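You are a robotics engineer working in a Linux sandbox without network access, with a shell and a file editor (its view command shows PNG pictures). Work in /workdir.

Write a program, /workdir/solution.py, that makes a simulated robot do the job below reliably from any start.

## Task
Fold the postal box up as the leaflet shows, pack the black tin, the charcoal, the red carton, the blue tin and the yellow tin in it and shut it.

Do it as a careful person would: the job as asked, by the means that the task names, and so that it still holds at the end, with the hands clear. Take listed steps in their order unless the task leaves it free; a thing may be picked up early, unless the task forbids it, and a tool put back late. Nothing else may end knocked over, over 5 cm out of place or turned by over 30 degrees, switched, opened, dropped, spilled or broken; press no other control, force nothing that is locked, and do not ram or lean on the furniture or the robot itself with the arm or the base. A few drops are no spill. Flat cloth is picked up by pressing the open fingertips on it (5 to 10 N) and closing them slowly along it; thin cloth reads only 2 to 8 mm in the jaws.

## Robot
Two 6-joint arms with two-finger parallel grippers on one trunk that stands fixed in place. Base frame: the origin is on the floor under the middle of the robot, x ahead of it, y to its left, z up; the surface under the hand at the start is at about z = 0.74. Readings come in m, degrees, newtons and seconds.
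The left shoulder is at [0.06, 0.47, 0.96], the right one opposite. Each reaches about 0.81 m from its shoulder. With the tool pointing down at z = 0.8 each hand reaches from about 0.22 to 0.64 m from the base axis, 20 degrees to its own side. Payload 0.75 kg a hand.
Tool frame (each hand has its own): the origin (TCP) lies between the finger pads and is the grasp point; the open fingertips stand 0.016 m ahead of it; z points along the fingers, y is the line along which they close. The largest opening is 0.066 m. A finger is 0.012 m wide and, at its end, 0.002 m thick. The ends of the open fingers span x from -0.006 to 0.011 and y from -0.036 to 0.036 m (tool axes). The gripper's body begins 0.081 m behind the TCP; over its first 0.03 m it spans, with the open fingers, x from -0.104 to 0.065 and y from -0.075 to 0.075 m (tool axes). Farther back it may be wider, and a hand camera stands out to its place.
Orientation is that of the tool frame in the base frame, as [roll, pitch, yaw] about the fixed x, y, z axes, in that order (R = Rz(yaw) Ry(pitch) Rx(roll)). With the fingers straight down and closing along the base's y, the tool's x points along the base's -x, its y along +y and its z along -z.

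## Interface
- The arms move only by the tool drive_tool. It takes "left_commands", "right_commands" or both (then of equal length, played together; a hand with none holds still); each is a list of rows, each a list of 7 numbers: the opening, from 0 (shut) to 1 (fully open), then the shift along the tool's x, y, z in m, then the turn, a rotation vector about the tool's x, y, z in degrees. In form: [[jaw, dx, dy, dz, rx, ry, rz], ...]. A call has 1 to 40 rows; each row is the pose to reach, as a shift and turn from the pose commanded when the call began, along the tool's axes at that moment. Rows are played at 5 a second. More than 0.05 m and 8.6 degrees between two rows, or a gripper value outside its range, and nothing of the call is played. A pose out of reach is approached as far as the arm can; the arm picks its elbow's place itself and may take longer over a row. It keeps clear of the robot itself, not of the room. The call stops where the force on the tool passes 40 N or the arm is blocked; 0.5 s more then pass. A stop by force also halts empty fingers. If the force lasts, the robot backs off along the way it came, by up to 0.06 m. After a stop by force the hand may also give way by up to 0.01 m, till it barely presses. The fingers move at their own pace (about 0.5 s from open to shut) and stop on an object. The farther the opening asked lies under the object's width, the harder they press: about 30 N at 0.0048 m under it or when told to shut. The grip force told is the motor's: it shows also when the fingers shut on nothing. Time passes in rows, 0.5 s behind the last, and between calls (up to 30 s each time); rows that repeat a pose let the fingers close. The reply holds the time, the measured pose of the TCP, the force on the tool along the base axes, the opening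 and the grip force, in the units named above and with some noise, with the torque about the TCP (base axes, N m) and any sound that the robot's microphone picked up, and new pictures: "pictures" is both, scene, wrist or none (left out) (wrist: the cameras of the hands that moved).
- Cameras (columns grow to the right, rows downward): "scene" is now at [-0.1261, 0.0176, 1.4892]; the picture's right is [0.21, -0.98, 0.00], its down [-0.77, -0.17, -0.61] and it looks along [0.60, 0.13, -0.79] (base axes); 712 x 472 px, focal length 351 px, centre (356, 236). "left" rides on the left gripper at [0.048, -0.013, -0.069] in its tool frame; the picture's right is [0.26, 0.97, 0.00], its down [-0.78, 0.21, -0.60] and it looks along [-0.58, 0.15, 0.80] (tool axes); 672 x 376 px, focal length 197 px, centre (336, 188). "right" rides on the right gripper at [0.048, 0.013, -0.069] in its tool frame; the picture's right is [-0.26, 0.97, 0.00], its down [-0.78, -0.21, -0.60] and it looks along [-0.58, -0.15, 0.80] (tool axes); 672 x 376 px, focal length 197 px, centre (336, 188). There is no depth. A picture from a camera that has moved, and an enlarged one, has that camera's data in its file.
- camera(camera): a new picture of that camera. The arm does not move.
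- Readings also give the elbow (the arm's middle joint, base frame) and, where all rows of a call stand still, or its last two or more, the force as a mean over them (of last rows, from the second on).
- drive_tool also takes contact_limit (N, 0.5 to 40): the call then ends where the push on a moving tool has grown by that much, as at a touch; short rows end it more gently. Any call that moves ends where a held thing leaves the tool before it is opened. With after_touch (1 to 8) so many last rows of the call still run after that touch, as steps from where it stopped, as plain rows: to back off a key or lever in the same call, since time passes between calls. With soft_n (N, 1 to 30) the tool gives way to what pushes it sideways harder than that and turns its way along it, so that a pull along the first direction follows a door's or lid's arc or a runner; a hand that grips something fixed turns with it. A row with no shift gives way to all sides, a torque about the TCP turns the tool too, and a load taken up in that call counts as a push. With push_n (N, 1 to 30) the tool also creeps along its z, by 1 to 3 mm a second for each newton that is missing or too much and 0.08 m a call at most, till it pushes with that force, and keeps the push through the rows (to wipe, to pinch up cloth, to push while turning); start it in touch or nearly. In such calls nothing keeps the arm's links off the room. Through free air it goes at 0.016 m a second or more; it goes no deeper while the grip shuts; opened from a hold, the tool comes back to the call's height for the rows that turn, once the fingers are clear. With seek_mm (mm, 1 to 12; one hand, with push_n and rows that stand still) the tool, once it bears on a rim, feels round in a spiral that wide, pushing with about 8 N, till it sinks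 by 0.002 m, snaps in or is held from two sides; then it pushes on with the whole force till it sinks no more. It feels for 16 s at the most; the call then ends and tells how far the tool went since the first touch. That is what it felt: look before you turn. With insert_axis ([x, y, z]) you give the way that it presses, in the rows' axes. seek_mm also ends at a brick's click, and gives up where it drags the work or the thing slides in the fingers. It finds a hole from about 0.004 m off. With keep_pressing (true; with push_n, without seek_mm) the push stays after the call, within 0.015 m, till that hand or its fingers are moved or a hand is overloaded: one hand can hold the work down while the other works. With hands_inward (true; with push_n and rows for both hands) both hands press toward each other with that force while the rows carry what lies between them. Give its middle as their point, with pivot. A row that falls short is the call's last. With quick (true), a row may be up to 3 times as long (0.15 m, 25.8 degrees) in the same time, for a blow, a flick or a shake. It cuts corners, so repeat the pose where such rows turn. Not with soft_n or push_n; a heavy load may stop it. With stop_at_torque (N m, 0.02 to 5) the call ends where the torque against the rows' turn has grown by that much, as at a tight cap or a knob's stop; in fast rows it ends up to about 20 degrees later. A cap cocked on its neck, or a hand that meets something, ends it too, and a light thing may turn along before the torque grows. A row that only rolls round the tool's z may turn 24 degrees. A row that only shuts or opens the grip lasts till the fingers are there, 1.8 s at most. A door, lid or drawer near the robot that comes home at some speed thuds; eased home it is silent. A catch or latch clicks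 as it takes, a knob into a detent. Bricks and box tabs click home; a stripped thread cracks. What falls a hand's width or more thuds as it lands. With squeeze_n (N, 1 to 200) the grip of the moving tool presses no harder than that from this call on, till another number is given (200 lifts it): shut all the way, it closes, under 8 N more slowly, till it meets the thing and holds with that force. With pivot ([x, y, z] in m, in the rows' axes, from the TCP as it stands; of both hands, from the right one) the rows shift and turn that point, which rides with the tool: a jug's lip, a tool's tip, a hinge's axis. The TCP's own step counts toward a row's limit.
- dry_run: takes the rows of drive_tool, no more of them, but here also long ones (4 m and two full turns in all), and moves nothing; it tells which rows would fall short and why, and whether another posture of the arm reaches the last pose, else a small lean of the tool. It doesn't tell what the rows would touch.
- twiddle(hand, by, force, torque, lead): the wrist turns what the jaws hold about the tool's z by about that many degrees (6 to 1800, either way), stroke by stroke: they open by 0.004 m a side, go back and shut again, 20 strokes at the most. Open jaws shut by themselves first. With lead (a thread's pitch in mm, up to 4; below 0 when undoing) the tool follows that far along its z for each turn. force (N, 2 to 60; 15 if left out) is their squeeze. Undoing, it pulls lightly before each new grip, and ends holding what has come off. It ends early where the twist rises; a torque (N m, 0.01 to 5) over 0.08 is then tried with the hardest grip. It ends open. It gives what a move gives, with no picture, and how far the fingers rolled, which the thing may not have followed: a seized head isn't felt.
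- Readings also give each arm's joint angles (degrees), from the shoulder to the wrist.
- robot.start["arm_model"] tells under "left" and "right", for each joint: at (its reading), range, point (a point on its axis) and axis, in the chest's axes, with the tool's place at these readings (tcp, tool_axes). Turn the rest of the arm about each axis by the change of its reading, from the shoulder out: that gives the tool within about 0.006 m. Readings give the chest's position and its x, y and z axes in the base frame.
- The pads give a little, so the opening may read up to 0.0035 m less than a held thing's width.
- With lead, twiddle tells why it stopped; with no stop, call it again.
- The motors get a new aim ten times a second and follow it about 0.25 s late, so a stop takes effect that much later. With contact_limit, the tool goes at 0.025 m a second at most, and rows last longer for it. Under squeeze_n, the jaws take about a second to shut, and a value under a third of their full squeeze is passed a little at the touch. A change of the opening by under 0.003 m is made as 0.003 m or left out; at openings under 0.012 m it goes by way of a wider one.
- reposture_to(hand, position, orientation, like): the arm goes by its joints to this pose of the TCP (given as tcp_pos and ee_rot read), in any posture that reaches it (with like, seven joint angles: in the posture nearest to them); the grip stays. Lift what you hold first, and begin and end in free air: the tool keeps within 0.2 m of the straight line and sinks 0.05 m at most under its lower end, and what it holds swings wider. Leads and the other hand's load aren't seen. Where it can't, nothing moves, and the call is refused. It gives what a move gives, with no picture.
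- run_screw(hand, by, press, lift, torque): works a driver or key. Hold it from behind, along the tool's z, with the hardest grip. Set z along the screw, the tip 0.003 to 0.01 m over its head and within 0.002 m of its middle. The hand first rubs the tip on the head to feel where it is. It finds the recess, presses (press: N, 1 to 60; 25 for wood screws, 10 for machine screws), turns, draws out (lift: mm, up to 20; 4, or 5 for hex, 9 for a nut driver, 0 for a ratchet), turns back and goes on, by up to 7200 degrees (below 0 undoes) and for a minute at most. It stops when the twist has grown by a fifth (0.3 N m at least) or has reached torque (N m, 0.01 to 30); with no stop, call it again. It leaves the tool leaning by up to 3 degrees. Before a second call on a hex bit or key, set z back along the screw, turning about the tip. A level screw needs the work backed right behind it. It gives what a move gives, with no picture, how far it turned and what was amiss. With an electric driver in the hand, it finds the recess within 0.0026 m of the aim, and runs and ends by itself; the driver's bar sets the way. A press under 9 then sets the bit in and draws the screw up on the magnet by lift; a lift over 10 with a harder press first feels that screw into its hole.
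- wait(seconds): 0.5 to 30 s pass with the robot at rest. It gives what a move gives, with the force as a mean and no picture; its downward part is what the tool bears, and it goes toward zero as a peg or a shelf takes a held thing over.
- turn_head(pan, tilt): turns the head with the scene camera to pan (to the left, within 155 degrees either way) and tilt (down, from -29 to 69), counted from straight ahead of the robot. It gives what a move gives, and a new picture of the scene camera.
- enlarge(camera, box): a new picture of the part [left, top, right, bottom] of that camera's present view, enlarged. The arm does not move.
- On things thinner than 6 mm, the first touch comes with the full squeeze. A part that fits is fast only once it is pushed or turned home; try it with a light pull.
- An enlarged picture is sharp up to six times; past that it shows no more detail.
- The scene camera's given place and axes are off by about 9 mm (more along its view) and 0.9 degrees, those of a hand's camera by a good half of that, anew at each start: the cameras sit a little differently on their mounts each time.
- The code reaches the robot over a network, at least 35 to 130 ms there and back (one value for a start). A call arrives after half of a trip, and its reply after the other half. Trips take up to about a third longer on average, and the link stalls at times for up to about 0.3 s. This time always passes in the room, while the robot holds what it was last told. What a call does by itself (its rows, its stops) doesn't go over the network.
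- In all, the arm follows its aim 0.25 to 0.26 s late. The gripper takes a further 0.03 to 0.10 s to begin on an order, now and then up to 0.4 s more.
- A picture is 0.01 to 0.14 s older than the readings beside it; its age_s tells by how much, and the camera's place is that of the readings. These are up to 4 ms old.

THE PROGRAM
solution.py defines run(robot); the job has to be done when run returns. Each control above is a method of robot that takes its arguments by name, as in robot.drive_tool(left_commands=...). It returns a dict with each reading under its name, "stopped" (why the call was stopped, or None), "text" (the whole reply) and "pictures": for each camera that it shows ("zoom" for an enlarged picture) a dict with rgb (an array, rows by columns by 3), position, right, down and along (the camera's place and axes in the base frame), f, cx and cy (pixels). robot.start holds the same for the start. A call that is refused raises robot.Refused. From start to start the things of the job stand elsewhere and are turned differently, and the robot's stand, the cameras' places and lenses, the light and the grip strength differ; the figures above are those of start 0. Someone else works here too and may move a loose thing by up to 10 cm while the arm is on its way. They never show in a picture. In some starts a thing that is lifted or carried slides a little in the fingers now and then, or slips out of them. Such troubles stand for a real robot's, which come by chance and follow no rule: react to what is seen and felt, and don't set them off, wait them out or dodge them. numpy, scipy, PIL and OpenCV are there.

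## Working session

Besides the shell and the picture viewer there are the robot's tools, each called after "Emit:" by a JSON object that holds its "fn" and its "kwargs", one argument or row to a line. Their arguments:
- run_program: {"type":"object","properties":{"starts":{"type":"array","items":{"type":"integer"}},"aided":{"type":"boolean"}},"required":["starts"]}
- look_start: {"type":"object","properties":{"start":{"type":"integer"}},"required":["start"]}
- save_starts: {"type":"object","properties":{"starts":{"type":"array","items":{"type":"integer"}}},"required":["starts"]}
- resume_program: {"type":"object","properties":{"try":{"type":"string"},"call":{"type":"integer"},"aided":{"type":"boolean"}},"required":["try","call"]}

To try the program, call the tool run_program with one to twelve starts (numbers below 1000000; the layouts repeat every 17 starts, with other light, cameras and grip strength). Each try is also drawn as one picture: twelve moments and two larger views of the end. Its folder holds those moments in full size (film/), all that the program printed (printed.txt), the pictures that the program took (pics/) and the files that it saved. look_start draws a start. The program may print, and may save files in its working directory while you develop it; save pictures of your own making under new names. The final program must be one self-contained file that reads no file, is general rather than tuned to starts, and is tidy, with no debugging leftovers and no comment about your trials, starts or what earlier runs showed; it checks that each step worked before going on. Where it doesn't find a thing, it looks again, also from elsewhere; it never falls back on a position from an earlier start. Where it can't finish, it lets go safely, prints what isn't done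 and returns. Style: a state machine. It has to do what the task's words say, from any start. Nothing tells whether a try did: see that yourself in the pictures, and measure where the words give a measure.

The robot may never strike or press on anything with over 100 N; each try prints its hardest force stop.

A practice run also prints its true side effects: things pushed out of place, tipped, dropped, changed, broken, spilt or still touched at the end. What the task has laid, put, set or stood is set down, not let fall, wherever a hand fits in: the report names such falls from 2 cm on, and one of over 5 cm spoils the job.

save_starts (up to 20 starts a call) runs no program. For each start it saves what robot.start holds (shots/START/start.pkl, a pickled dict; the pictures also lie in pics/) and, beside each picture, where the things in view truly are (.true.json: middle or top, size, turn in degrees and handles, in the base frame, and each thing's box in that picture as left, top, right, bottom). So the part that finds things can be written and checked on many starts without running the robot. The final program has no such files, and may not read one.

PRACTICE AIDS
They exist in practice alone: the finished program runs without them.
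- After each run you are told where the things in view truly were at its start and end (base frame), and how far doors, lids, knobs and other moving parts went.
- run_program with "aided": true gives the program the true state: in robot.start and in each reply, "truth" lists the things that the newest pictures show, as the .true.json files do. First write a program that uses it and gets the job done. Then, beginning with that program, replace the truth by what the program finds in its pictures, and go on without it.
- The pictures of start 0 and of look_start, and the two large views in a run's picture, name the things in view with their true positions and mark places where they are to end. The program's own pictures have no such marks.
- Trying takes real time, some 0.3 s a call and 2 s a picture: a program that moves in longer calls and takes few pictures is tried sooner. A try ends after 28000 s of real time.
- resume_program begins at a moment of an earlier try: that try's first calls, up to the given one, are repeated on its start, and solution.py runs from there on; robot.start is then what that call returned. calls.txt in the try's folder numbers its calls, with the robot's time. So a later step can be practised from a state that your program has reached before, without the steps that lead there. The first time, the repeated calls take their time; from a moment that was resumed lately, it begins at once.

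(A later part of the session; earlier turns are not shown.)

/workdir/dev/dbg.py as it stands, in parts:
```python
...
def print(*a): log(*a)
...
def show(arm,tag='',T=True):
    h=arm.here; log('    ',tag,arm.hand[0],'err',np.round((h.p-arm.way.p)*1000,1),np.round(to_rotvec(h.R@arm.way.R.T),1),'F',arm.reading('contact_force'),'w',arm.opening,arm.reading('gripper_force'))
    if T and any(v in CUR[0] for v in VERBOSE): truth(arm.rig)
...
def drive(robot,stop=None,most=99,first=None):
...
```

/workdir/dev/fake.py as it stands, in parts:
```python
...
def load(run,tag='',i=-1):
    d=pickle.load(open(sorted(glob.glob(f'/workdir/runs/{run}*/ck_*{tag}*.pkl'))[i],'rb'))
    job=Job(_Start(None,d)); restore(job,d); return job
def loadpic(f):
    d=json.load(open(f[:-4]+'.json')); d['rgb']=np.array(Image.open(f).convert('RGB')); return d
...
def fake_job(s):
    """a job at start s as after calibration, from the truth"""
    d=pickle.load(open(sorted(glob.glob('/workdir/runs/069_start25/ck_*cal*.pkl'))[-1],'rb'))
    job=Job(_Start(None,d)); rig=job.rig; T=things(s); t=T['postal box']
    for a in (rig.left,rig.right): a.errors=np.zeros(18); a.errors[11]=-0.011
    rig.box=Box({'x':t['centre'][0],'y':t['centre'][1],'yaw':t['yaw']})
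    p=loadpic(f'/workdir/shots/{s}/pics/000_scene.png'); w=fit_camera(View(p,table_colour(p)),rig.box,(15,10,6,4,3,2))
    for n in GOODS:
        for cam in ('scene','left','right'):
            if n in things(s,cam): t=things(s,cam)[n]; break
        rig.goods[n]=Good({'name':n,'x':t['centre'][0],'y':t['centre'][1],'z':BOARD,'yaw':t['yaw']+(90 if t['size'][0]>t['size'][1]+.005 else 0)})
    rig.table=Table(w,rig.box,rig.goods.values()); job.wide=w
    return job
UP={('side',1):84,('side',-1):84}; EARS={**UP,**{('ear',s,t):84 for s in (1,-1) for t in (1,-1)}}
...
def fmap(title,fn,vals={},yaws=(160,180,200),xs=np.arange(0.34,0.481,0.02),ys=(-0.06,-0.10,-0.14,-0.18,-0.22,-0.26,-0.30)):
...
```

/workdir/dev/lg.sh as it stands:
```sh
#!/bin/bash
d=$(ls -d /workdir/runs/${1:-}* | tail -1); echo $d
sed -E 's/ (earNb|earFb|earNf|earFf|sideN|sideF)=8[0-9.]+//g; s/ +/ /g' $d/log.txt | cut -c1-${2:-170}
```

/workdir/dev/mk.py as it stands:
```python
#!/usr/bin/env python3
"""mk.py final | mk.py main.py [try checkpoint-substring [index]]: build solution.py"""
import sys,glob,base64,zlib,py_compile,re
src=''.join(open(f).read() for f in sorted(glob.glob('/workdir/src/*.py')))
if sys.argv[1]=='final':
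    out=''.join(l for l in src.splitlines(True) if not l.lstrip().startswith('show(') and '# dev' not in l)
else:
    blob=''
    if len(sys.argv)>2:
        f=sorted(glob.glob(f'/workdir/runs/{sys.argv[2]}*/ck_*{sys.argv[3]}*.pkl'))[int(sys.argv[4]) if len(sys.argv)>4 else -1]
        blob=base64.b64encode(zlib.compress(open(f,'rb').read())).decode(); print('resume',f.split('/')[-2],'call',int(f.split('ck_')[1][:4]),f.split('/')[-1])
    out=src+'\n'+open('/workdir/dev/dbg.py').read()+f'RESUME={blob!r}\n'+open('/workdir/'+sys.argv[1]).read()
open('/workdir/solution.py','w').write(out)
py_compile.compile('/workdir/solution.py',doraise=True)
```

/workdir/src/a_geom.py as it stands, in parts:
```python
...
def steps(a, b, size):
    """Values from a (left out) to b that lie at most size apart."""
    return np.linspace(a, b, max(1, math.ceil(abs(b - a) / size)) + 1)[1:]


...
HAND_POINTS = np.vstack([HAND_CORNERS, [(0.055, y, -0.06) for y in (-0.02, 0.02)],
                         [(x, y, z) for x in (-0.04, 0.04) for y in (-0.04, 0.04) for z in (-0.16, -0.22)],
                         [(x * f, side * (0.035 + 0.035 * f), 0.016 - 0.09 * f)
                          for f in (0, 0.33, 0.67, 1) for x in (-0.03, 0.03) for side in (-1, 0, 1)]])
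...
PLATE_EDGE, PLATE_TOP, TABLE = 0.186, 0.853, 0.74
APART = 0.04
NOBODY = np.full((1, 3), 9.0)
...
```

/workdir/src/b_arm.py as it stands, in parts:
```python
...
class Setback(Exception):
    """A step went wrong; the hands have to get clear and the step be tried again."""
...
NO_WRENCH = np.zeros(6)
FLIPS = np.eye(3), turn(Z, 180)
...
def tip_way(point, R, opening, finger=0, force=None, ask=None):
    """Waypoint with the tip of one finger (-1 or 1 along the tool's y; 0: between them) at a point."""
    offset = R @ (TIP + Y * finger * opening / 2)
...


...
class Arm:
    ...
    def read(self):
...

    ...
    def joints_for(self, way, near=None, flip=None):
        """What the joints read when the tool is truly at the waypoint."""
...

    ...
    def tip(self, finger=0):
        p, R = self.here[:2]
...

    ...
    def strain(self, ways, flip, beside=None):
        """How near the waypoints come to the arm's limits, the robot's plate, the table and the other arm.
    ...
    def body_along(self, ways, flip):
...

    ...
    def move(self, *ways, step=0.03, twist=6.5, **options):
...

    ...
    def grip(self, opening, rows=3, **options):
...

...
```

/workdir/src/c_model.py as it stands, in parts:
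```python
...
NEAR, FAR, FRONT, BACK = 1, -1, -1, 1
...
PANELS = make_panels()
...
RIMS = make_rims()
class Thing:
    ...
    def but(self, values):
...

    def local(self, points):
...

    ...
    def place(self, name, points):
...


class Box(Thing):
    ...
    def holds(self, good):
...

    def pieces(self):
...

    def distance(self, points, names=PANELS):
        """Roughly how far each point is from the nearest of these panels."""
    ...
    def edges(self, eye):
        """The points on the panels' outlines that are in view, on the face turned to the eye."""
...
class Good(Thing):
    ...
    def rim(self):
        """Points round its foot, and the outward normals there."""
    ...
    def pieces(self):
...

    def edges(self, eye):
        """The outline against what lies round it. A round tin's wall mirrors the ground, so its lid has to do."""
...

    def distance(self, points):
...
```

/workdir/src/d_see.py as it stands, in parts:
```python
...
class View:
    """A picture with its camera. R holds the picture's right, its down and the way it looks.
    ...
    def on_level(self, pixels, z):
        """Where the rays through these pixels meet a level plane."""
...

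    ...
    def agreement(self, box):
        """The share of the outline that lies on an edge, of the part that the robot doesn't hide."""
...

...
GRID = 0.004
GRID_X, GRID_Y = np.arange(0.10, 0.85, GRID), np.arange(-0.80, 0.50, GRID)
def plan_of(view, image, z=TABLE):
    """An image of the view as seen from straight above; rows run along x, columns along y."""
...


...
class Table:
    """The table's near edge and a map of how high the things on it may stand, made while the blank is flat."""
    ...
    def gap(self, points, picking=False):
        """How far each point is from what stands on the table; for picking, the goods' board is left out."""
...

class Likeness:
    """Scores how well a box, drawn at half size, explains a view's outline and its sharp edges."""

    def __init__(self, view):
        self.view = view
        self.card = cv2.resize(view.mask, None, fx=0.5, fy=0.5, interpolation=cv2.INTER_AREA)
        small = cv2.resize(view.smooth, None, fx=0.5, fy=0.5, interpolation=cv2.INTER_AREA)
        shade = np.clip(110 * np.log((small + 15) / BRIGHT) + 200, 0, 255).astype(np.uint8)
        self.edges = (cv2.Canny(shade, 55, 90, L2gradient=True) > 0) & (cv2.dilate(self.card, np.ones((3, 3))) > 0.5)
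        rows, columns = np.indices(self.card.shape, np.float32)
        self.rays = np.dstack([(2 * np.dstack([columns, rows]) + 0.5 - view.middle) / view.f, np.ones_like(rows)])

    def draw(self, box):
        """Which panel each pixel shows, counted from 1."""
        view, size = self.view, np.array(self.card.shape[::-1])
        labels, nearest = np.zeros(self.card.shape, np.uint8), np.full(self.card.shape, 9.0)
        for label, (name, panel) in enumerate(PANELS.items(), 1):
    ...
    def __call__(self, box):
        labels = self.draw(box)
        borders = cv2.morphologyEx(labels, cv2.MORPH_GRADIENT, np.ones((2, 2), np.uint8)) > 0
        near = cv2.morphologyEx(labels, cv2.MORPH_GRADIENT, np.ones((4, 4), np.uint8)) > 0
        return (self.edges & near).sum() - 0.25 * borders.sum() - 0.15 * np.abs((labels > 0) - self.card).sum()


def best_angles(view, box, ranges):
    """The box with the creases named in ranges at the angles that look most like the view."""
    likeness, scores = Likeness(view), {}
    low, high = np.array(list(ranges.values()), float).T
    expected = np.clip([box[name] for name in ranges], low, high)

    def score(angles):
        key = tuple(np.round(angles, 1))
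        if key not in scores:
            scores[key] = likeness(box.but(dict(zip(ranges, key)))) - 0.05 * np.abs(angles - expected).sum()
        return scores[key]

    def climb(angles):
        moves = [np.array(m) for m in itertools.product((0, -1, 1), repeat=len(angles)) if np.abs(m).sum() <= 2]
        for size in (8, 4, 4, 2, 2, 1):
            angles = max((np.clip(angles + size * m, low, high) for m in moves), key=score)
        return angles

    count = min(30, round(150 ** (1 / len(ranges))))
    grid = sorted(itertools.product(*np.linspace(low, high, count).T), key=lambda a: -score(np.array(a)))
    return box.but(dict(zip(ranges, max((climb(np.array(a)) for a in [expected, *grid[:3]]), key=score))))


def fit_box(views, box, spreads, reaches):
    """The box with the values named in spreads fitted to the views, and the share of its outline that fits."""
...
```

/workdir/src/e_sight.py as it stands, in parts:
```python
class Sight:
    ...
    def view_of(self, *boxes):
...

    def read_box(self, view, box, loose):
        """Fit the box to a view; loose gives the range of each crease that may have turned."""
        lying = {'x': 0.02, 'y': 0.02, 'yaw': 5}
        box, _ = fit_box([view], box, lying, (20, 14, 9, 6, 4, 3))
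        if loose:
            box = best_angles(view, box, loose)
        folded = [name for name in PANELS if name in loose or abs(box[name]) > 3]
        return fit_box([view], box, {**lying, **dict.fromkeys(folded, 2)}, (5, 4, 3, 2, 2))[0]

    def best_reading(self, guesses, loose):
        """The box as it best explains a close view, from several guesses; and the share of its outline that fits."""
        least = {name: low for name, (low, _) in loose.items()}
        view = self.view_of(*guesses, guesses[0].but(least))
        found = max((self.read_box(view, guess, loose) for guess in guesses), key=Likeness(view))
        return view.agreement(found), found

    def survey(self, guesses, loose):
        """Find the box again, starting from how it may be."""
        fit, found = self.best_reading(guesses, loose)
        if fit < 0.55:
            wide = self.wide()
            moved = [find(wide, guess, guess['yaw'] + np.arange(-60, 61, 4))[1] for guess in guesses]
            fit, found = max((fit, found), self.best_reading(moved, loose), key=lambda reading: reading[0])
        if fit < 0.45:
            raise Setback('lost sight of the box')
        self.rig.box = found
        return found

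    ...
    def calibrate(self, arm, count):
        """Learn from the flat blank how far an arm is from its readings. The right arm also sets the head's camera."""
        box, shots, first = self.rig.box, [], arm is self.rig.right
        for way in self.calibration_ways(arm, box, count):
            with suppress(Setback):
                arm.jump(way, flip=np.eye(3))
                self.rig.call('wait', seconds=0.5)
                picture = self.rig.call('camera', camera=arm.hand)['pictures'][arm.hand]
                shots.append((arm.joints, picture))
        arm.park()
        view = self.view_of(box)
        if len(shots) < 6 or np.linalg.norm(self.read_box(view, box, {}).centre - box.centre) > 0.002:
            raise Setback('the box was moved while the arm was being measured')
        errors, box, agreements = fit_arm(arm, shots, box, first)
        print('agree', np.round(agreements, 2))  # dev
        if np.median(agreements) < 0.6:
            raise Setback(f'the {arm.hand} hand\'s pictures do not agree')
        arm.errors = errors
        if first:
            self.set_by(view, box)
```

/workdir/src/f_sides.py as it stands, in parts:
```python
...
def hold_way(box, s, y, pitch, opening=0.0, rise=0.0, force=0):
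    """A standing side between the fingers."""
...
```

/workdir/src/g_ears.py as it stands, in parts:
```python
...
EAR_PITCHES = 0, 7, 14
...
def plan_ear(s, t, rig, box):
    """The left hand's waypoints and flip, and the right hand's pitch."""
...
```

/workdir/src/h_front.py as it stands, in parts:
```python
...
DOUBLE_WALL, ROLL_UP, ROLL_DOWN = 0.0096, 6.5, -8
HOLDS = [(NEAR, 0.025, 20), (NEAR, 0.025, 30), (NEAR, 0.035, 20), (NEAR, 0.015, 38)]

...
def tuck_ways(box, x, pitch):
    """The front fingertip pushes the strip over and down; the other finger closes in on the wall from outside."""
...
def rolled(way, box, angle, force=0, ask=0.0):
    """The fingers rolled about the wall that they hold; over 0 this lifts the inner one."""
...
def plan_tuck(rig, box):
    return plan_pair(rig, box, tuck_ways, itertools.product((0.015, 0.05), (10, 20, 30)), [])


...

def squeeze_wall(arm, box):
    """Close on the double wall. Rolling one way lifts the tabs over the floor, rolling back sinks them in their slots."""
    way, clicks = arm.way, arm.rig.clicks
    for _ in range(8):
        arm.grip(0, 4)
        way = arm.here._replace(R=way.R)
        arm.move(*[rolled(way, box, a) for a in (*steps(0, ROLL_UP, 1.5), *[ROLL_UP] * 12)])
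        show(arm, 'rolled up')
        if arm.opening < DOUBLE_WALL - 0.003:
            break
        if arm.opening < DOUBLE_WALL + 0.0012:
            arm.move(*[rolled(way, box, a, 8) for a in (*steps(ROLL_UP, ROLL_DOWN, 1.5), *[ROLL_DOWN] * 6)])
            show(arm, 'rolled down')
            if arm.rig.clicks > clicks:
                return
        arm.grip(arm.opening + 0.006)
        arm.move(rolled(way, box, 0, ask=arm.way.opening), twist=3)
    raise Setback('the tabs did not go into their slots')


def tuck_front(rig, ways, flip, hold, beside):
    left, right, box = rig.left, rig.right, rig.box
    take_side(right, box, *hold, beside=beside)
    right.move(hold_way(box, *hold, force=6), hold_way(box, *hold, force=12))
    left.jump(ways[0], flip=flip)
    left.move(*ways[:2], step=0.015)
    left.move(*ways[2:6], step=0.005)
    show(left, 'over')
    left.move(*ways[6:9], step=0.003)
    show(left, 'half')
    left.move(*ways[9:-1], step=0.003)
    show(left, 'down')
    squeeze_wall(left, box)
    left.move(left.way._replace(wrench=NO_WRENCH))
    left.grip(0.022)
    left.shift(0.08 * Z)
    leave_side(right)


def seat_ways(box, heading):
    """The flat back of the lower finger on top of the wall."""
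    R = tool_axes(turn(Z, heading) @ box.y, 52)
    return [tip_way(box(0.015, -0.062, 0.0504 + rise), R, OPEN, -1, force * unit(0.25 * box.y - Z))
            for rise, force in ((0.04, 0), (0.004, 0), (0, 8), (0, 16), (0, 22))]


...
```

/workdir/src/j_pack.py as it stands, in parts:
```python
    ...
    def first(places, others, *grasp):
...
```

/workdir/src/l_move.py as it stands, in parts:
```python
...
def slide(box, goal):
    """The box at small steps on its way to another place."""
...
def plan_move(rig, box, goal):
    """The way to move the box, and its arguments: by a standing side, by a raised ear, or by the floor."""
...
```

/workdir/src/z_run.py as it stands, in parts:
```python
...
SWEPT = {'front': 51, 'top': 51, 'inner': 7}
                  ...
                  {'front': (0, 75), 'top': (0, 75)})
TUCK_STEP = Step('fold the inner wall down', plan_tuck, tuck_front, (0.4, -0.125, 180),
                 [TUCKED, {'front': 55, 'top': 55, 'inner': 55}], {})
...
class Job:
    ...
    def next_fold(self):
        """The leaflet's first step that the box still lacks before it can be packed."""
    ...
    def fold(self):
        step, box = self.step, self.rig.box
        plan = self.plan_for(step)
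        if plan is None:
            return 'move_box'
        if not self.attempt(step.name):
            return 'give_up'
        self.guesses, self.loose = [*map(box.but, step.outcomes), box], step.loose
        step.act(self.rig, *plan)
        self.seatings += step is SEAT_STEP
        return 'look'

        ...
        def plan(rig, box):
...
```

```bash
cd /workdir && cat > /tmp/t.py <<'EOF'
exec(open('/workdir/dev/fake.py').read())
job=load('070_start14','0324'); rig=job.rig; rig.table=None
b=rig.box.but({'y':-0.1})
for pitch in (10,20,30):
  ways=tuck_ways(b,0.015,pitch)
  for flip in FLIPS: print(pitch,[round(rig.left.strain([w],flip,NOBODY),1) for w in ways])
print(rig.left.joints_for(ways[-1],None,FLIPS[1]), rig.left.joints_for(ways[-2],None,FLIPS[1]))
for hold in HOLDS:
    hw=[hold_way(b,*hold,force=12),hold_way(b,*hold,rise=0.065)]
    for pitch in (10,20):
      for flip in FLIPS:
        ways=tuck_ways(b,0.015,pitch); beside=rig.left.body_along(ways[::2],flip)
        print(hold,pitch,[round(rig.right.strain(hw,f,beside),1) for f in FLIPS],[round(rig.right.strain(hw,f,NOBODY),1) for f in FLIPS])
EOF
python3 /tmp/t.py
```

```text
10 [np.float64(-42.0), np.float64(-37.4), np.float64(-28.6), np.float64(-25.5), np.float64(-21.8), np.float64(-19.8), np.float64(-18.1), np.float64(-18.0), np.float64(-16.2), np.float64(-14.1), np.float64(-11.2), np.float64(-12.0), np.float64(-1.6)]
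10 [np.float64(-41.6), np.float64(-37.0), np.float64(-28.2), np.float64(-25.1), np.float64(-21.4), np.float64(-19.4), np.float64(-17.7), np.float64(-17.5), np.float64(-15.7), np.float64(-13.5), np.float64(-10.6), np.float64(-11.4), np.float64(0.7)]
20 [np.float64(-44.6), np.float64(-39.4), np.float64(-31.0), np.float64(-27.9), np.float64(-24.1), np.float64(-22.0), np.float64(-20.4), np.float64(-20.2), np.float64(-18.7), np.float64(-16.9), np.float64(-14.6), np.float64(-15.2), np.float64(-7.6)]
20 [np.float64(-44.3), np.float64(-39.3), np.float64(-30.7), np.float64(-27.6), np.float64(-23.9), np.float64(-21.8), np.float64(-20.2), np.float64(-20.0), np.float64(-18.5), np.float64(-16.6), np.float64(-14.3), np.float64(-14.9), np.float64(-7.1)]
30 [np.float64(-45.6), np.float64(-38.6), np.float64(-31.6), np.float64(-28.5), np.float64(-24.6), np.float64(-22.5), np.float64(-20.8), np.float64(-20.6), np.float64(-19.4), np.float64(-17.9), np.float64(-16.0), np.float64(-16.5), np.float64(-10.2)]
30 [np.float64(-45.5), np.float64(-39.9), np.float64(-31.6), np.float64(-28.5), np.float64(-24.6), np.float64(-22.5), np.float64(-20.9), np.float64(-20.6), np.float64(-19.4), np.float64(-17.8), np.float64(-15.9), np.float64(-16.4), np.float64(-9.9)]
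[ 67.323  57.562  56.807 -33.911  65.824  79.34 ] [ 66.227  52.064  67.467 -34.502  54.167  85.253]
(1, 0.025, 20) 10 [np.float64(22.1), np.float64(27.9)] [np.float64(-36.3), np.float64(-36.3)]
(1, 0.025, 20) 10 [np.float64(22.9), np.float64(29.1)] [np.float64(-36.3), np.float64(-36.3)]
(1, 0.025, 20) 20 [np.float64(29.2), np.float64(27.1)] [np.float64(-36.3), np.float64(-36.3)]
(1, 0.025, 20) 20 [np.float64(26.5), np.float64(24.5)] [np.float64(-36.3), np.float64(-36.3)]
(1, 0.025, 30) 10 [np.float64(11.3), np.float64(28.8)] [np.float64(-37.0), np.float64(-36.9)]
(1, 0.025, 30) 10 [np.float64(8.9), np.float64(31.5)] [np.float64(-37.0), np.float64(-36.9)]
(1, 0.025, 30) 20 [np.float64(16.0), np.float64(22.6)] [np.float64(-37.0), np.float64(-36.9)]
(1, 0.025, 30) 20 [np.float64(13.5), np.float64(17.9)] [np.float64(-37.0), np.float64(-36.9)]
(1, 0.035, 20) 10 [np.float64(15.6), np.float64(27.4)] [np.float64(-36.2), np.float64(-36.2)]
(1, 0.035, 20) 10 [np.float64(15.3), np.float64(28.5)] [np.float64(-36.2), np.float64(-36.2)]
(1, 0.035, 20) 20 [np.float64(20.8), np.float64(25.1)] [np.float64(-36.2), np.float64(-36.2)]
(1, 0.035, 20) 20 [np.float64(19.1), np.float64(22.1)] [np.float64(-36.2), np.float64(-36.2)]
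(1, 0.015, 38) 10 [np.float64(9.4), np.float64(24.7)] [np.float64(-24.6), np.float64(-31.7)]
(1, 0.015, 38) 10 [np.float64(6.3), np.float64(25.6)] [np.float64(-24.6), np.float64(-31.7)]
(1, 0.015, 38) 20 [np.float64(15.9), np.float64(25.1)] [np.float64(-24.6), np.float64(-31.7)]
(1, 0.015, 38) 20 [np.float64(11.0), np.float64(20.3)] [np.float64(-24.6), np.float64(-31.7)]
```

```bash
cd /workdir && python3 - <<'EOF'
s=open('src/h_front.py').read()
s=s.replace("HOLDS = [(NEAR, 0.025, 20), (NEAR, 0.025, 30), (NEAR, 0.035, 20), (NEAR, 0.015, 38)]","HOLDS = [(NEAR, y, pitch) for pitch in (20, 30, 38) for y in (0.025, 0.036, 0.047)]")
s=s.replace("itertools.product((0.015, 0.05), (10, 20, 30))","itertools.product((0.015, -0.015, 0.04), (10, 20, 30))")
open('src/h_front.py','w').write(s)
EOF
cat > /tmp/t.py <<'EOF'
exec(open('/workdir/dev/fake.py').read())
job=load('070_start14','0324'); rig=job.rig; rig.table=None
def f(b):
    w,flip,hold,_=plan_tuck(rig,b); return str(HOLDS.index(hold))
fmap('tuck',f,{**EARS,**SWEPT},yaws=(170,180,190),ys=(-0.06,-0.08,-0.1,-0.12,-0.14,-0.16))
EOF
python3 /tmp/t.py
```

```text
tuck  x= [0.34 0.36 0.38 0.4  0.42 0.44 0.46 0.48] (170, 180, 190)
  y=-0.06 ..655558   ..555558   .5555558
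  y=-0.08 ..655588   ..555585   .5555858
  y=-0.10 ..758888   ..558888   .55858..
  y=-0.12 ..788888   ..88888.   .5......
  y=-0.14 ..78888.   ...8....   ........
  y=-0.16 ...8....   ........   ........
  49 ms each
```

```bash
cd /workdir && python3 - <<'EOF'
s=open('src/h_front.py').read()
s=s.replace("HOLDS = [(NEAR, y, pitch) for pitch in (20, 30, 38) for y in (0.025, 0.036, 0.047)]","HOLDS = [(NEAR, 0.025, 20), (NEAR, 0.042, 20), (NEAR, 0.034, 30), (NEAR, 0.026, 38)]")
open('src/h_front.py','w').write(s)
EOF
cat > /tmp/t.py <<'EOF'
exec(open('/workdir/dev/fake.py').read())
job=load('070_start14','0324'); rig=job.rig; rig.table=None
def f(b):
    w,flip,hold,_=plan_tuck(rig,b); return str(HOLDS.index(hold))
for APART in (0.034,0.028):
  fmap('tuck',f,{**EARS,**SWEPT},yaws=(170,180,190),ys=(-0.06,-0.08,-0.1,-0.12,-0.14,-0.16))
b=rig.box.but({'y':-0.1})
ways=tuck_ways(b,0.015,10); 
for fl in FLIPS:
  L=rig.left.body_along(ways[-1:],fl)
  for fr in FLIPS:
    R=rig.right.body_along([hold_way(b,*HOLDS[3])],fr); D=cdist(L,R); i,j=np.unravel_index(D.argmin(),D.shape); print(D.min(),i,j,b.local(L[i]),b.local(R[j]))
print(HAND_POINTS[:24])
EOF
python3 /tmp/t.py
```

```text
tuck  x= [0.34 0.36 0.38 0.4  0.42 0.44 0.46 0.48] (170, 180, 190)
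  y=-0.06 ..322222   ..222222   .2222222
  y=-0.08 ..322222   ..222222   .222222.
  y=-0.10 ..32222.   ..2222..   .2222...
  y=-0.12 ..322...   ..22....   .2......
  y=-0.14 ..3.....   ........   ........
  y=-0.16 ........   ........   ........
  44 ms each
tuck  x= [0.34 0.36 0.38 0.4  0.42 0.44 0.46 0.48] (170, 180, 190)
  y=-0.06 ..311112   ..111112   .1111112
  y=-0.08 ..311122   ..111121   .111121.
  y=-0.10 ..31222.   ..1122..   .1121...
  y=-0.12 ..322...   ..22....   .1......
  y=-0.14 ..3.....   ........   ........
  y=-0.16 ........   ........   ........
  42 ms each
0.03936054389759857 42 13 [0.063 0.007 0.089] [0.082 0.031 0.112]
0.018243478497490112 16 0 [ 0.087 -0.009  0.175] [0.08  0.001 0.162]
0.04147051596230263 43 13 [0.058 0.007 0.089] [0.082 0.031 0.112]
0.017405717833317895 18 0 [ 0.082 -0.008  0.176] [0.08  0.001 0.162]
[[-0.104 -0.025 -0.081]
 [-0.104 -0.025 -0.111]
 [-0.104  0.025 -0.081]
 [-0.104  0.025 -0.111]
 [ 0.    -0.075 -0.081]
 [ 0.    -0.075 -0.111]
 [ 0.     0.075 -0.081]
 [ 0.     0.075 -0.111]
 [ 0.065 -0.015 -0.081]
 [ 0.065 -0.015 -0.111]
 [ 0.065  0.015 -0.081]
 [ 0.065  0.015 -0.111]
 [ 0.055 -0.02  -0.06 ]
 [ 0.055  0.02  -0.06 ]
 [-0.04  -0.04  -0.16 ]
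 [-0.04  -0.04  -0.22 ]
 [-0.04   0.04  -0.16 ]
 [-0.04   0.04  -0.22 ]
 [ 0.04  -0.04  -0.16 ]
 [ 0.04  -0.04  -0.22 ]
 [ 0.04   0.04  -0.16 ]
 [ 0.04   0.04  -0.22 ]
 [-0.    -0.035  0.016]
 [-0.     0.     0.016]]
```

```bash
cd /workdir && sed -i 's/^APART = 0.04$/APART = 0.034/' src/b_arm.py && sed -i 's/plan_tuck, tuck_front, (0.4, -0.125, 180)/plan_tuck, tuck_front, (0.39, -0.105, 178)/' src/z_run.py && cat > dev/t2.py <<'EOF'
def run(robot):
    VERBOSE.update(['inner wall','tabs']); drive(robot,stop='back wall',most=0)
EOF
python3 dev/mk.py dev/t2.py 070_start14 0324_decide
```

```text
resume 070_start14 call 324 ck_0324_decide.pkl
```

Emit:
{"fn": "resume_program", "kwargs": {
  "try": "070_start14",
  "call": 324,
  "aided": true
}}

```text
start 14: the program ran to its end; ended at 647 s after 50 calls; force stops 0; side effects: none; picture: runs/072_start14/film.png
truly, at the start (base frame, m): postal box middle [0.42, -0.142, 0.741], turned -168.0 degrees; black tin middle [0.544, 0.13, 0.758], turned -85.0 degrees; postal box inside top [0.421, -0.144, 0.743], turned -168.0 degrees; charcoal middle [0.469, 0.133, 0.758], turned -92.0 degrees; red carton middle [0.404, 0.135, 0.757], turned -99.0 degrees; blue tin middle [0.34, 0.173, 0.758], turned -92.0 degrees; yellow tin middle [0.308, 0.104, 0.758], turned -92.0 degrees; picture ledge middle [0.505, 0.272, 0.748], turned 0.0 degrees; easel upright middle [0.505, 0.363, 0.749], turned -90.0 degrees; top rail middle [0.35, 0.35, 0.746], turned -90.0 degrees; easel foot middle [0.5, 0.42, 0.766], turned -90.0 degrees; postal box right front ear middle [0.28, -0.063, 0.741], turned to -0.0 degrees (shut 90.0, open 0.0); postal box front wall middle [0.398, -0.039, 0.741], turned to -0.0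 degrees (shut 90.0, open 0.0); postal box wall top middle [0.392, -0.012, 0.741], turned to -0.0 degrees (shut 90.0, open 0.0); postal box right side middle [0.302, -0.168, 0.741], turned to 0.0 degrees (shut 90.0, open 0.0); order board middle [0.424, 0.134, 0.744], turned -92.0 degrees
truly, at the end (base frame, m): postal box middle [0.385, -0.094, 0.742], turned 180.0 degrees; black tin middle [0.544, 0.13, 0.758], turned -85.0 degrees; postal box inside top [0.385, -0.095, 0.743], turned 180.0 degrees; charcoal middle [0.469, 0.133, 0.758], turned -92.0 degrees; red carton middle [0.404, 0.135, 0.757], turned -99.0 degrees; blue tin middle [0.34, 0.173, 0.758], turned -92.0 degrees; yellow tin middle [0.308, 0.104, 0.758], turned -92.0 degrees; ledge peg middle [0.333, 0.49, 0.747], turned -90.0 degrees; wing nut middle [0.335, 0.542, 0.749], turned -90.0 degrees; top rail middle [0.35, 0.35, 0.746], turned -90.0 degrees; wing nut middle [0.335, 0.608, 0.749], turned -90.0 degrees; folded yellow painting shirt middle [0.46, -0.625, 0.771], turned -89.0 degrees; folded yellow painting shirt middle [0.47, -0.62, 0.75], turned -91.0 degrees; ledge peg middle [0.333, 0.66, 0.747], turned -90.0 degrees; postal box lid flap middle [0.382, -0.396, 0.742], turned to 0.2 degrees (shut 90.0, open 0.0); easel foot middle [0.5, 0.42, 0.766], turned -90.0 degrees
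truly, parts that move: postal box right front ear turns from 90 (shut) to 0 (open) degrees: -0 at the start, -0 to 102.5 on the way, 89.6 at the end; postal box front wall turns from 90 (shut) to 0 (open) degrees: -0 at the start, -0 to 90.5 on the way, 89.4 at the end; postal box wall top turns from 90 (shut) to 0 (open) degrees: -0 at the start, -0 to 87.4 on the way, 87.4 at the end; postal box right side turns from 90 (shut) to 0 (open) degrees: 0 at the start, 0 to 89.7 on the way, 89.1 at the end; postal box lid flap turns from 90 (shut) to 0 (open) degrees: 0.2 at the start, 0.2 to 0.2 on the way, 0.2 at the end; postal box right back ear turns from 90 (shut) to 0 (open) degrees: 83.1 at the start, 82.5 to 83.1 on the way, 82.5 at the end; postal box back wall turns from 90 (shut) to 0 (open) degrees: 0 at the start, -0.4 to 1.1 on the way, -0 at the end; postal box inner wall turns from 90 (shut) to 0 (open) degrees: 1.5 at the start, 1.5 to 109.8 on the way, 91.7 at the end
halted fold the back wall up
calls 374 t=646 last: fold the back wall up; again: {('move', 'fold in the near front ear'): 2, ('move', 'fold the inner wall down'): 2}
```

```bash
cd /workdir && dev/lg.sh
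```

```text
/workdir/runs/072_start14
[324] == fold fold the inner wall down
[324] == move_box fold the inner wall down
[333] survey t=582.8 true [0.385, -0.092] -180, est [ 0.392 -0.1 ] 179.8
[333] == fold fold the inner wall down
 over l err [-2.2 -2.3 2.5] [-0.4 -0.2 -0.1] F [-6.7, 5.0, 14.1] w 0.0622 2.9
 [341] TRUE [0.383, -0.095, 0.741] -179 tilt 0 top=86.0 inner=14.4 front=86.9 earNf=102.5 sideF=90.1
 half l err [-3.4 1.1 -5.1] [0.7 0.7 0.2] F [-5.8, 7.6, 4.6] w 0.0287 1.2
 [343] TRUE [0.382, -0.094, 0.742] -179 tilt 0 inner=68.4 front=88.0 top=84.5
 down l err [-3.3 -6.1 3.8] [-1.4 0. 0.6] F [6.9, -19.3, -3.4] w 0.0177 19.4
 [345] TRUE [0.383, -0.095, 0.746] -179 tilt 3 inner=78.8 front=88.6 top=85.4
 rolled up l err [ 1.6 0.8 -0.2] [-0.1 0.1 0.1] F [6.8, -10.5, -4.6] w 0.0099 18.8
 [348] TRUE [0.382, -0.095, 0.744] -179 tilt 1 inner=107.9 front=89.8 top=69.8
 rolled down l err [ 1. 2.8 -3.2] [0. 0.5 1.5] F [-6.3, 16.6, 7.8] w 0.0104 28.5
 [350] TRUE [0.381, -0.095, 0.741] -179 tilt 0 inner=103.5 front=90.5 top=76.9 earNf=90.0
 rolled up l err [-0.1 -0.6 0.2] [ 0. 0.2 -0.2] F [5.2, -12.4, 1.3] w 0.0087 28.0
 [355] TRUE [0.382, -0.097, 0.744] -180 tilt 1 inner=109.8 front=89.9 top=70.3
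 [356] TEXT heard: click, click
 rolled down l err [-1.1 1.3 -2.5] [-0.3 0.6 1.2] F [-6.8, 14.2, 9.0] w 0.0104 27.8
 [357] TRUE [0.381, -0.096, 0.741] -179 tilt 0 inner=100.1 front=90.5 top=80.4 earNf=90.0
[366] survey t=634.6 true [0.385, -0.094] 180, est [ 0.391 -0.102] 179.2, front=/90, top=/90, inner=/90
[366] == fold press the tabs home
 seated l err [-3.3 2.8 -3.3] [ 0.6 -0.8 -0.5] F [3.3, 0.0, 19.6] w 0.0627 0.1
 [369] TRUE [0.385, -0.094, 0.742] 180 tilt 0 top=86.7 inner=92.5 front=89.4
[374] survey t=646.3 true [0.385, -0.094] 180, est [ 0.391 -0.102] 179.2
halted fold the back wall up
calls 374 t=646 last: fold the back wall up; again: {('move', 'fold in the near front ear'): 2, ('move', 'fold the inner wall down'): 2}
```

```bash
cd /workdir && python3 - <<'EOF'
s=open('src/h_front.py').read()
a=s.index("def squeeze_wall("); b=s.index("def tuck_front(")
s=s[:a]+'''def squeeze_wall(arm, box):
    """Close on the double wall. Rolling one way lifts the tabs over the floor, rolling back sinks them till they click."""
    R, clicks, roll = arm.way.R, arm.rig.clicks, 0
    for _ in range(8):
        arm.grip(0, 4)
        way = tip_way(arm.tip(), R, 0)
        if arm.opening > DOUBLE_WALL + 0.0012:
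            arm.move(*[rolled(way, box, a) for a in (*steps(roll, ROLL_UP, 1.5), *[ROLL_UP] * 12)])
            roll = ROLL_UP
            show(arm, 'rolled up')
        if arm.opening < DOUBLE_WALL - 0.003:
            break
        closed = arm.opening <= DOUBLE_WALL + 0.0012
        if closed:
            arm.move(*[rolled(way, box, a, 8) for a in (*steps(roll, ROLL_DOWN, 1.5), *[ROLL_DOWN] * 6)])
            show(arm, 'rolled down')
            arm.move(arm.way._replace(wrench=NO_WRENCH))
            if arm.rig.clicks > clicks:
                return
        roll = ROLL_UP if closed else 0
        arm.grip(arm.opening + 0.005)
        arm.move(rolled(way, box, roll, ask=arm.way.opening), twist=3)
    raise Setback('the tabs did not go into their slots')


'''+s[b:]
s=s.replace("    left.move(left.way._replace(wrench=NO_WRENCH))\n    left.grip(0.022)\n","    left.grip(0.022)\n")
s=s.replace("(0, 8), (0, 16), (0, 22))]","(0, 9), (0, 18), (0, 27))]")
open('src/h_front.py','w').write(s)
EOF
cat runs/070_start3/pics/224_zoom.json; python3 - <<'EOF'
import pickle,glob
d=pickle.load(open(glob.glob('/workdir/runs/070_start3/ck_0191*')[0],'rb')); print(d['readings']['clock'], d.keys())
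EOF
ls runs/070_start3/pics | sed -n '400,420p'; ls -la runs/070_start3/pics | wc -l
```

```text
{"position": [-0.1282, -0.011, 1.4853], "right": [-0.1379, -0.9905, 0.0], "down": [-0.8106, 0.1128, -0.5746], "along": [0.5691, -0.0792, -0.8184], "f": 1064.4, "cx": 152.4, "cy": 231.6, "age_s": 0.027}295.5 dict_keys(['job', 'rig', 'left', 'right', 'readings', 'pose', 'grey', 'whole', 'ANG'])
155
```

```bash
cd /workdir && cat > /tmp/t.py <<'EOF'
exec(open('/workdir/dev/fake.py').read())
for run,ck,pic in (('070_start3','0180',211),('070_start3','0191',224),('070_start3','0202',237),('070_start14','0172',202),('070_start14','0185',217)):
    job=load(run,ck); v=View(loadpic(f'runs/{run}/pics/{pic}_zoom.png'),job.sight.grey,*job.sight.pose); L=Likeness(v); b=job.rig.box
    out=[]
    for a in range(0,100,8):
        bb=best_angles(v,b.but({('side',-1):a}),{('ear',-1,1):(-5,60)})
        bb,_=fit_box([v],bb,{'x':.02,'y':.02,'yaw':5,('side',-1):1,('ear',-1,1):2},(3,2,2))
        out.append(f"{bb['side',-1]:.0f}/{bb['ear',-1,1]:.0f}:{L(bb):.0f},{v.agreement(bb):.2f}")
    print(run,ck,*out)
EOF
python3 /tmp/t.py
```

```text
070_start3 0180 0/19:-1167,0.69 8/22:-1108,0.71 16/21:-1046,0.73 24/22:-910,0.86 32/31:-913,0.86 40/35:-939,0.85 48/-5:-951,0.80 56/-5:-948,0.79 64/-5:-1021,0.70 72/-5:-1153,0.66 80/-5:-1214,0.66 88/-5:-1259,0.65 96/-5:-1326,0.66
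070_start3 0191 -0/11:-1215,0.65 8/2:-1149,0.65 16/-0:-1048,0.70 24/-5:-930,0.78 32/-5:-975,0.79 40/-5:-996,0.77 48/36:-976,0.74 55/28:-959,0.73 64/14:-987,0.73 72/3:-1140,0.62 80/1:-1197,0.60 88/1:-1256,0.59 96/1:-1325,0.59
070_start3 0202 -0/10:-1191,0.63 8/6:-1118,0.64 16/0:-1007,0.72 24/1:-923,0.77 32/-5:-970,0.79 40/-0:-989,0.77 48/33:-971,0.75 56/28:-938,0.73 64/17:-960,0.73 72/4:-1105,0.61 80/1:-1168,0.59 88/1:-1228,0.58 96/1:-1298,0.57
070_start14 0172 0/18:-1533,0.56 8/29:-1482,0.57 16/26:-1399,0.59 24/29:-1287,0.73 32/32:-1271,0.73 40/35:-1293,0.73 48/-0:-1320,0.65 56/-5:-1319,0.66 64/-5:-1358,0.55 72/-5:-1508,0.53 80/-5:-1568,0.53 88/0:-1617,0.51 96/1:-1678,0.50
070_start14 0185 0/13:-1515,0.50 8/0:-1460,0.51 16/-5:-1362,0.55 24/-5:-1253,0.65 32/-5:-1266,0.65 40/35:-1255,0.66 48/36:-1240,0.65 56/33:-1218,0.61 64/21:-1281,0.56 72/4:-1442,0.49 80/8:-1502,0.48 88/7:-1558,0.47 96/10:-1620,0.46
```

```bash
cd /workdir && python3 - <<'EOF'
s=open('src/d_see.py').read()
s=s.replace('''    """Scores how well a box, drawn at half size, explains a view's outline and its sharp edges."""

    def __init__(self, view):
        self.view = view
''','''    """Scores how well a box, drawn at half size, explains a view's outline and its sharp edges.

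    Some folds look alike from the head, so those of the expected box have a head start.
    """

    def __init__(self, view, expected):
        self.view, self.expected = view, expected
''')
s=s.replace('''        return (self.edges & near).sum() - 0.25 * borders.sum() - 0.15 * np.abs((labels > 0) - self.card).sum()
''','''        surprise = min(50, 2 * sum(abs(box[name] - self.expected[name]) for name in PANELS))
        return (self.edges & near).sum() - 0.25 * borders.sum() - 0.15 * np.abs((labels > 0) - self.card).sum() - surprise
''')
s=s.replace('''def best_angles(view, box, ranges):
    """The box with the creases named in ranges at the angles that look most like the view."""
    likeness, scores = Likeness(view), {}
''','''def best_angles(likeness, box, ranges):
    """The box with the creases named in ranges at the angles that look most like the view."""
    scores = {}
''')
s=s.replace("likeness(box.but(dict(zip(ranges, key)))) - 0.05 * np.abs(angles - expected).sum()","likeness(box.but(dict(zip(ranges, key))))")
open('src/d_see.py','w').write(s)
s=open('src/e_sight.py').read()
s=s.replace('''    def read_box(self, view, box, loose):
        """Fit the box to a view; loose gives the range of each crease that may have turned."""
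        lying =''','''    def read_box(self, likeness, box, loose):
        """Fit the box to a view; loose gives the range of each crease that may have turned."""
        view, lying = likeness.view,''').replace("view, lying = likeness.view, {","view, lying = likeness.view, {")
s=s.replace("best_angles(view, box, loose)","best_angles(likeness, box, loose)")
s=s.replace('''        view = self.view_of(*guesses, guesses[0].but(least))
        found = max((self.read_box(view, guess, loose) for guess in guesses), key=Likeness(view))
        return view.agreement(found), found''','''        likeness = Likeness(self.view_of(*guesses, guesses[0].but(least)), guesses[0])
        found = max((self.read_box(likeness, guess, loose) for guess in guesses), key=likeness)
        return likeness.view.agreement(found), found''')
s=s.replace('"""Find the box again, starting from how it may be."""','"""Find the box again, starting from how it may be; the likeliest guess comes first."""')
s=s.replace("self.read_box(view, box, {})","self.read_box(Likeness(view, box), box, {})")
open('src/e_sight.py','w').write(s)
s=open('src/z_run.py').read()
s=s.replace('''        self.guesses, self.loose = [*map(box.but, step.outcomes), box], step.loose
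        step.act(self.rig, *plan)
''','''        self.guesses, self.loose = [box, *map(box.but, step.outcomes)], step.loose
        step.act(self.rig, *plan)
        self.guesses = self.guesses[1:] + self.guesses[:1]
''')
open('src/z_run.py','w').write(s)
EOF
grep -n "lying" src/e_sight.py
cat > dev/plot.py <<'EOF'
def plot(job,boxes,f='/tmp/a.png',k=5):
    t=job.rig.table; w=job.wide; P=plan_of(w,w.smooth); P[t.apart==0]*=(1.4,.7,.7); P[int((t.edge-.1)/GRID)]=255; P[t.height>.06]*=(.5,1.4,1)
    P=cv2.resize(P.clip(0,255).astype(np.uint8),None,fx=k,fy=k)
    for b,c in zip(boxes,((255,255,0),(0,255,255),(255,0,255))):
        for pts in b.pieces(): cv2.polylines(P,[(((pts[:,1::-1]-(GRID_Y[0],GRID_X[0]))/GRID+.5)*k).astype(np.int32)],True,c)
    return P[::-1,::-1][int((.85-.76)/GRID*k):int(.7/GRID*k),int(.15/GRID*k):int(1.2/GRID*k)].copy()
EOF
cat > /tmp/t.py <<'EOF'
exec(open('/workdir/dev/fake.py').read()); exec(open('/workdir/dev/plot.py').read())
ims=[]
for s,pl,vals in ((4,(0.368,-0.187,192),{**UP,('ear',1,1):84}),(9,(0.368,-0.237,198),{**UP,('ear',1,1):84}),(10,None,{}),(8,(0.405,-0.212,180),{**EARS,**SWEPT})):
    job=fake_job(s); b=job.rig.box
    ims.append(plot(job,[b.but({**dict(zip(('x','y','yaw'),pl or ())),**vals})],k=3))
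Image.fromarray(np.vstack([np.hstack(ims[:2]),np.hstack(ims[2:])])).save('/tmp/a.png')
EOF
python3 /tmp/t.py
```

```text
32:        view, lying = likeness.view, {'x': 0.02, 'y': 0.02, 'yaw': 5}
33:        box, _ = fit_box([view], box, lying, (20, 14, 9, 6, 4, 3))
37:        return fit_box([view], box, {**lying, **dict.fromkeys(folded, 2)}, (5, 4, 3, 2, 2))[0]
```

View /tmp/a.png

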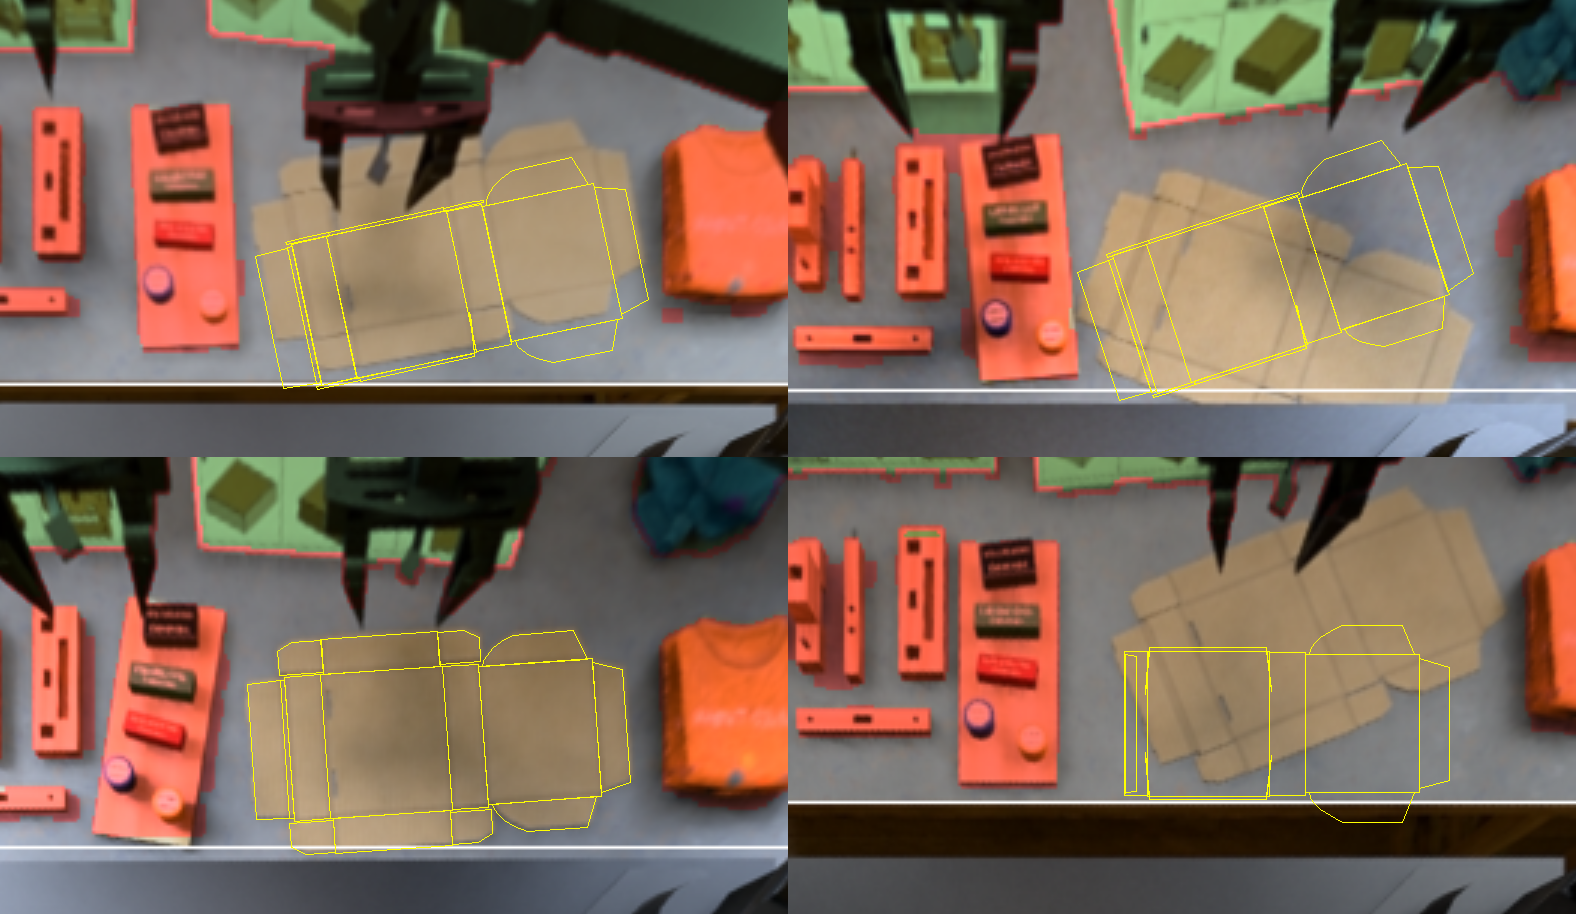

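```bash
cd /workdir && cat > /tmp/t.py <<'EOF'
exec(open('/workdir/dev/fake.py').read()); exec(open('/workdir/dev/plot.py').read())
def rooms(rig):
    box,table=rig.box,rig.table
    outline = box.local(np.vstack([box.place(name, rim[0][::2]) for name, rim in RIMS.items()]))
    loose = [good for good in rig.goods.values() if not box.holds(good)]
    def room(b):
        points = b.place('floor', outline); corners = b.place('floor', PANELS['floor'].outline)
        return min(table.gap(points).min(), corners[:, 0].min() - table.edge + 0.012,*(good.distance(points).min() for good in loose))
    return room
for s,pl,vals in ((4,(0.368,-0.187,192),{**UP,('ear',1,1):84}),(10,None,{('ear',1,1):28})):
    job=fake_job(s); rig=job.rig; b=rig.box=rig.box.but({**dict(zip(('x','y','yaw'),pl or ())),**vals}); step=job.next_fold(); room=rooms(rig); print(room(b))
    def f(g):
        if room(g)<0.008: return 'o'
        step.plan(rig,g)
        if min(map(room,slide(b,g)))<min(0.004,room(b)-.002): return 's'
        try: plan_move(rig,b,g)
        except Setback: return 'm'
        return '#'
    fmap(step.name,f,vals,yaws=(168,180,192),xs=np.arange(0.35,0.47,0.01),ys=np.arange(-0.14,-0.23,-0.015))
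EOF
python3 /tmp/t.py
```

```text
0.014787599444389343
fold in the near front ear  x= [0.35 0.36 0.37 0.38 0.39 0.4  0.41 0.42 0.43 0.44 0.45 0.46] (168, 180, 192)
  y=-0.14 oooooooooooo   oooooooooooo   oooooooooooo
  y=-0.16 oooooooooooo   oooooooooooo   oooooooooooo
  y=-0.17 oooooooooooo   ..---------o   oooo-----ooo
  y=-0.19 o--------ooo   ..---------o   o..-------oo
  y=-0.20 oooooooooooo   ..---------o   o.oooooooooo
  y=-0.22 oooooooooooo   oooooooooooo   oooooooooooo
  6 ms each
0.02199999988079071
bend the near side  x= [0.35 0.36 0.37 0.38 0.39 0.4  0.41 0.42 0.43 0.44 0.45 0.46] (168, 180, 192)
  y=-0.14 .....ooooooo   .ooooooooooo   oooooooooooo
  y=-0.16 .....ooooooo   ......oooooo   ....oooooooo
  y=-0.17 .....ooooooo   .....ooooooo   ....oooooooo
  y=-0.19 .....ooooooo   .....ooooooo   ....oooooooo
  y=-0.20 oooooooooooo   .....ooooooo   oooooooooooo
  y=-0.22 oooooooooooo   oooooooooooo   oooooooooooo
  4 ms each
```

```bash
cd /workdir && python3 - <<'EOF'
s=open('dev/fake.py').read()
s=s.replace("    rig.table=Table(w,","""    m=cv2.morphologyEx((w.smooth.max(axis=2)<75).astype(np.uint8),cv2.MORPH_CLOSE,np.ones((11,11),np.uint8)); m=cv2.dilate(m,np.ones((9,9),np.uint8))
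    P=w.on_level(np.dstack(np.indices(m.shape)[::-1]),TABLE); by=np.mean([g['y'] for g in rig.goods.values()])
    w.smooth[(m>0)&(P[...,0]>0.4)&(P[...,0]<0.6)&(P[...,1]<by-0.085)&(P[...,1]>by-0.62)]=128; w.smooth=cv2.medianBlur(w.smooth,3)
    rig.table=Table(w,""")
open('dev/fake.py','w').write(s)
EOF
cat > /tmp/t.py <<'EOF'
exec(open('/workdir/dev/fake.py').read())
job=load('070_start14','0242'); rig=job.rig
def f(s,t):
    def g(b):
        w=plan_ear(s,t,rig,b); return str(EAR_PITCHES.index(w[-1]))
    return g
for T in (rig.table,None):
  rig.table=T
  for s,t in ((1,1),(1,-1),(-1,1),(-1,-1)):
    fmap(f'ear {s} {t}',f(s,t),UP,yaws=(168,180,192),xs=np.arange(0.35,0.45,0.01),ys=(-0.14,-0.17,-0.2,-0.23))
EOF
python3 /tmp/t.py
```

```text
ear 1 1  x= [0.35 0.36 0.37 0.38 0.39 0.4  0.41 0.42 0.43 0.44 0.45] (168, 180, 192)
  y=-0.14 ...--------   .----------   -0---------
  y=-0.17 ...--------   .----------   000000-00--
  y=-0.20 ...00000000   .0000000000   00000000000
  y=-0.23 ...00000000   .0000000000   00000000000
  22 ms each
ear 1 -1  x= [0.35 0.36 0.37 0.38 0.39 0.4  0.41 0.42 0.43 0.44 0.45] (168, 180, 192)
  y=-0.14 -----------   .----------   ...--------
  y=-0.17 2----------   .----------   ...--------
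  y=-0.20 2211111----   .-111122221   ...12222211
  y=-0.23 111111-----   .-112221111   ...11111111
  23 ms each
ear -1 1  x= [0.35 0.36 0.37 0.38 0.39 0.4  0.41 0.42 0.43 0.44 0.45] (168, 180, 192)
  y=-0.14 -----------   -----------   -0-------..
  y=-0.17 -----------   -----------   000000-00--
  y=-0.20 00000000000   00000000000   00000000000
  y=-0.23 00000000000   00000000000   00000000000
  24 ms each
ear -1 -1  x= [0.35 0.36 0.37 0.38 0.39 0.4  0.41 0.42 0.43 0.44 0.45] (168, 180, 192)
  y=-0.14 --.........   -..........   ...........
  y=-0.17 ----.......   ---........   --1........
  y=-0.20 100111.....   111111.....   --1111.....
  y=-0.23 11111111...   11111111...   --111111...
  11 ms each
ear 1 1  x= [0.35 0.36 0.37 0.38 0.39 0.4  0.41 0.42 0.43 0.44 0.45] (168, 180, 192)
  y=-0.14 ...00000000   .0000000000   00000000000
  y=-0.17 ...00000000   .0000000000   00000000000
  y=-0.20 ...00000000   .0000000000   00000000000
  y=-0.23 ...00000000   .0000000000   00000000000
  10 ms each
ear 1 -1  x= [0.35 0.36 0.37 0.38 0.39 0.4  0.41 0.42 0.43 0.44 0.45] (168, 180, 192)
  y=-0.14 11111111111   .0111111112   ...11111111
  y=-0.17 11110111111   .0111111222   ...11111111
  y=-0.20 221111111--   .0111122221   ...11111111
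  y=-0.23 111111-----   .0112221111   ...11111111
  17 ms each
ear -1 1  x= [0.35 0.36 0.37 0.38 0.39 0.4  0.41 0.42 0.43 0.44 0.45] (168, 180, 192)
  y=-0.14 00000000000   00000000000   000000000..
  y=-0.17 00000000000   00000000000   00000000000
  y=-0.20 00000000000   00000000000   00000000000
  y=-0.23 00000000000   00000000000   00000000000
  11 ms each
ear -1 -1  x= [0.35 0.36 0.37 0.38 0.39 0.4  0.41 0.42 0.43 0.44 0.45] (168, 180, 192)
  y=-0.14 11.........   1..........   ...........
  y=-0.17 1111.......   111........   -11........
  y=-0.20 111111.....   111111.....   -11111.....
  y=-0.23 11111111...   11111111...   -1111111...
  8 ms each
```

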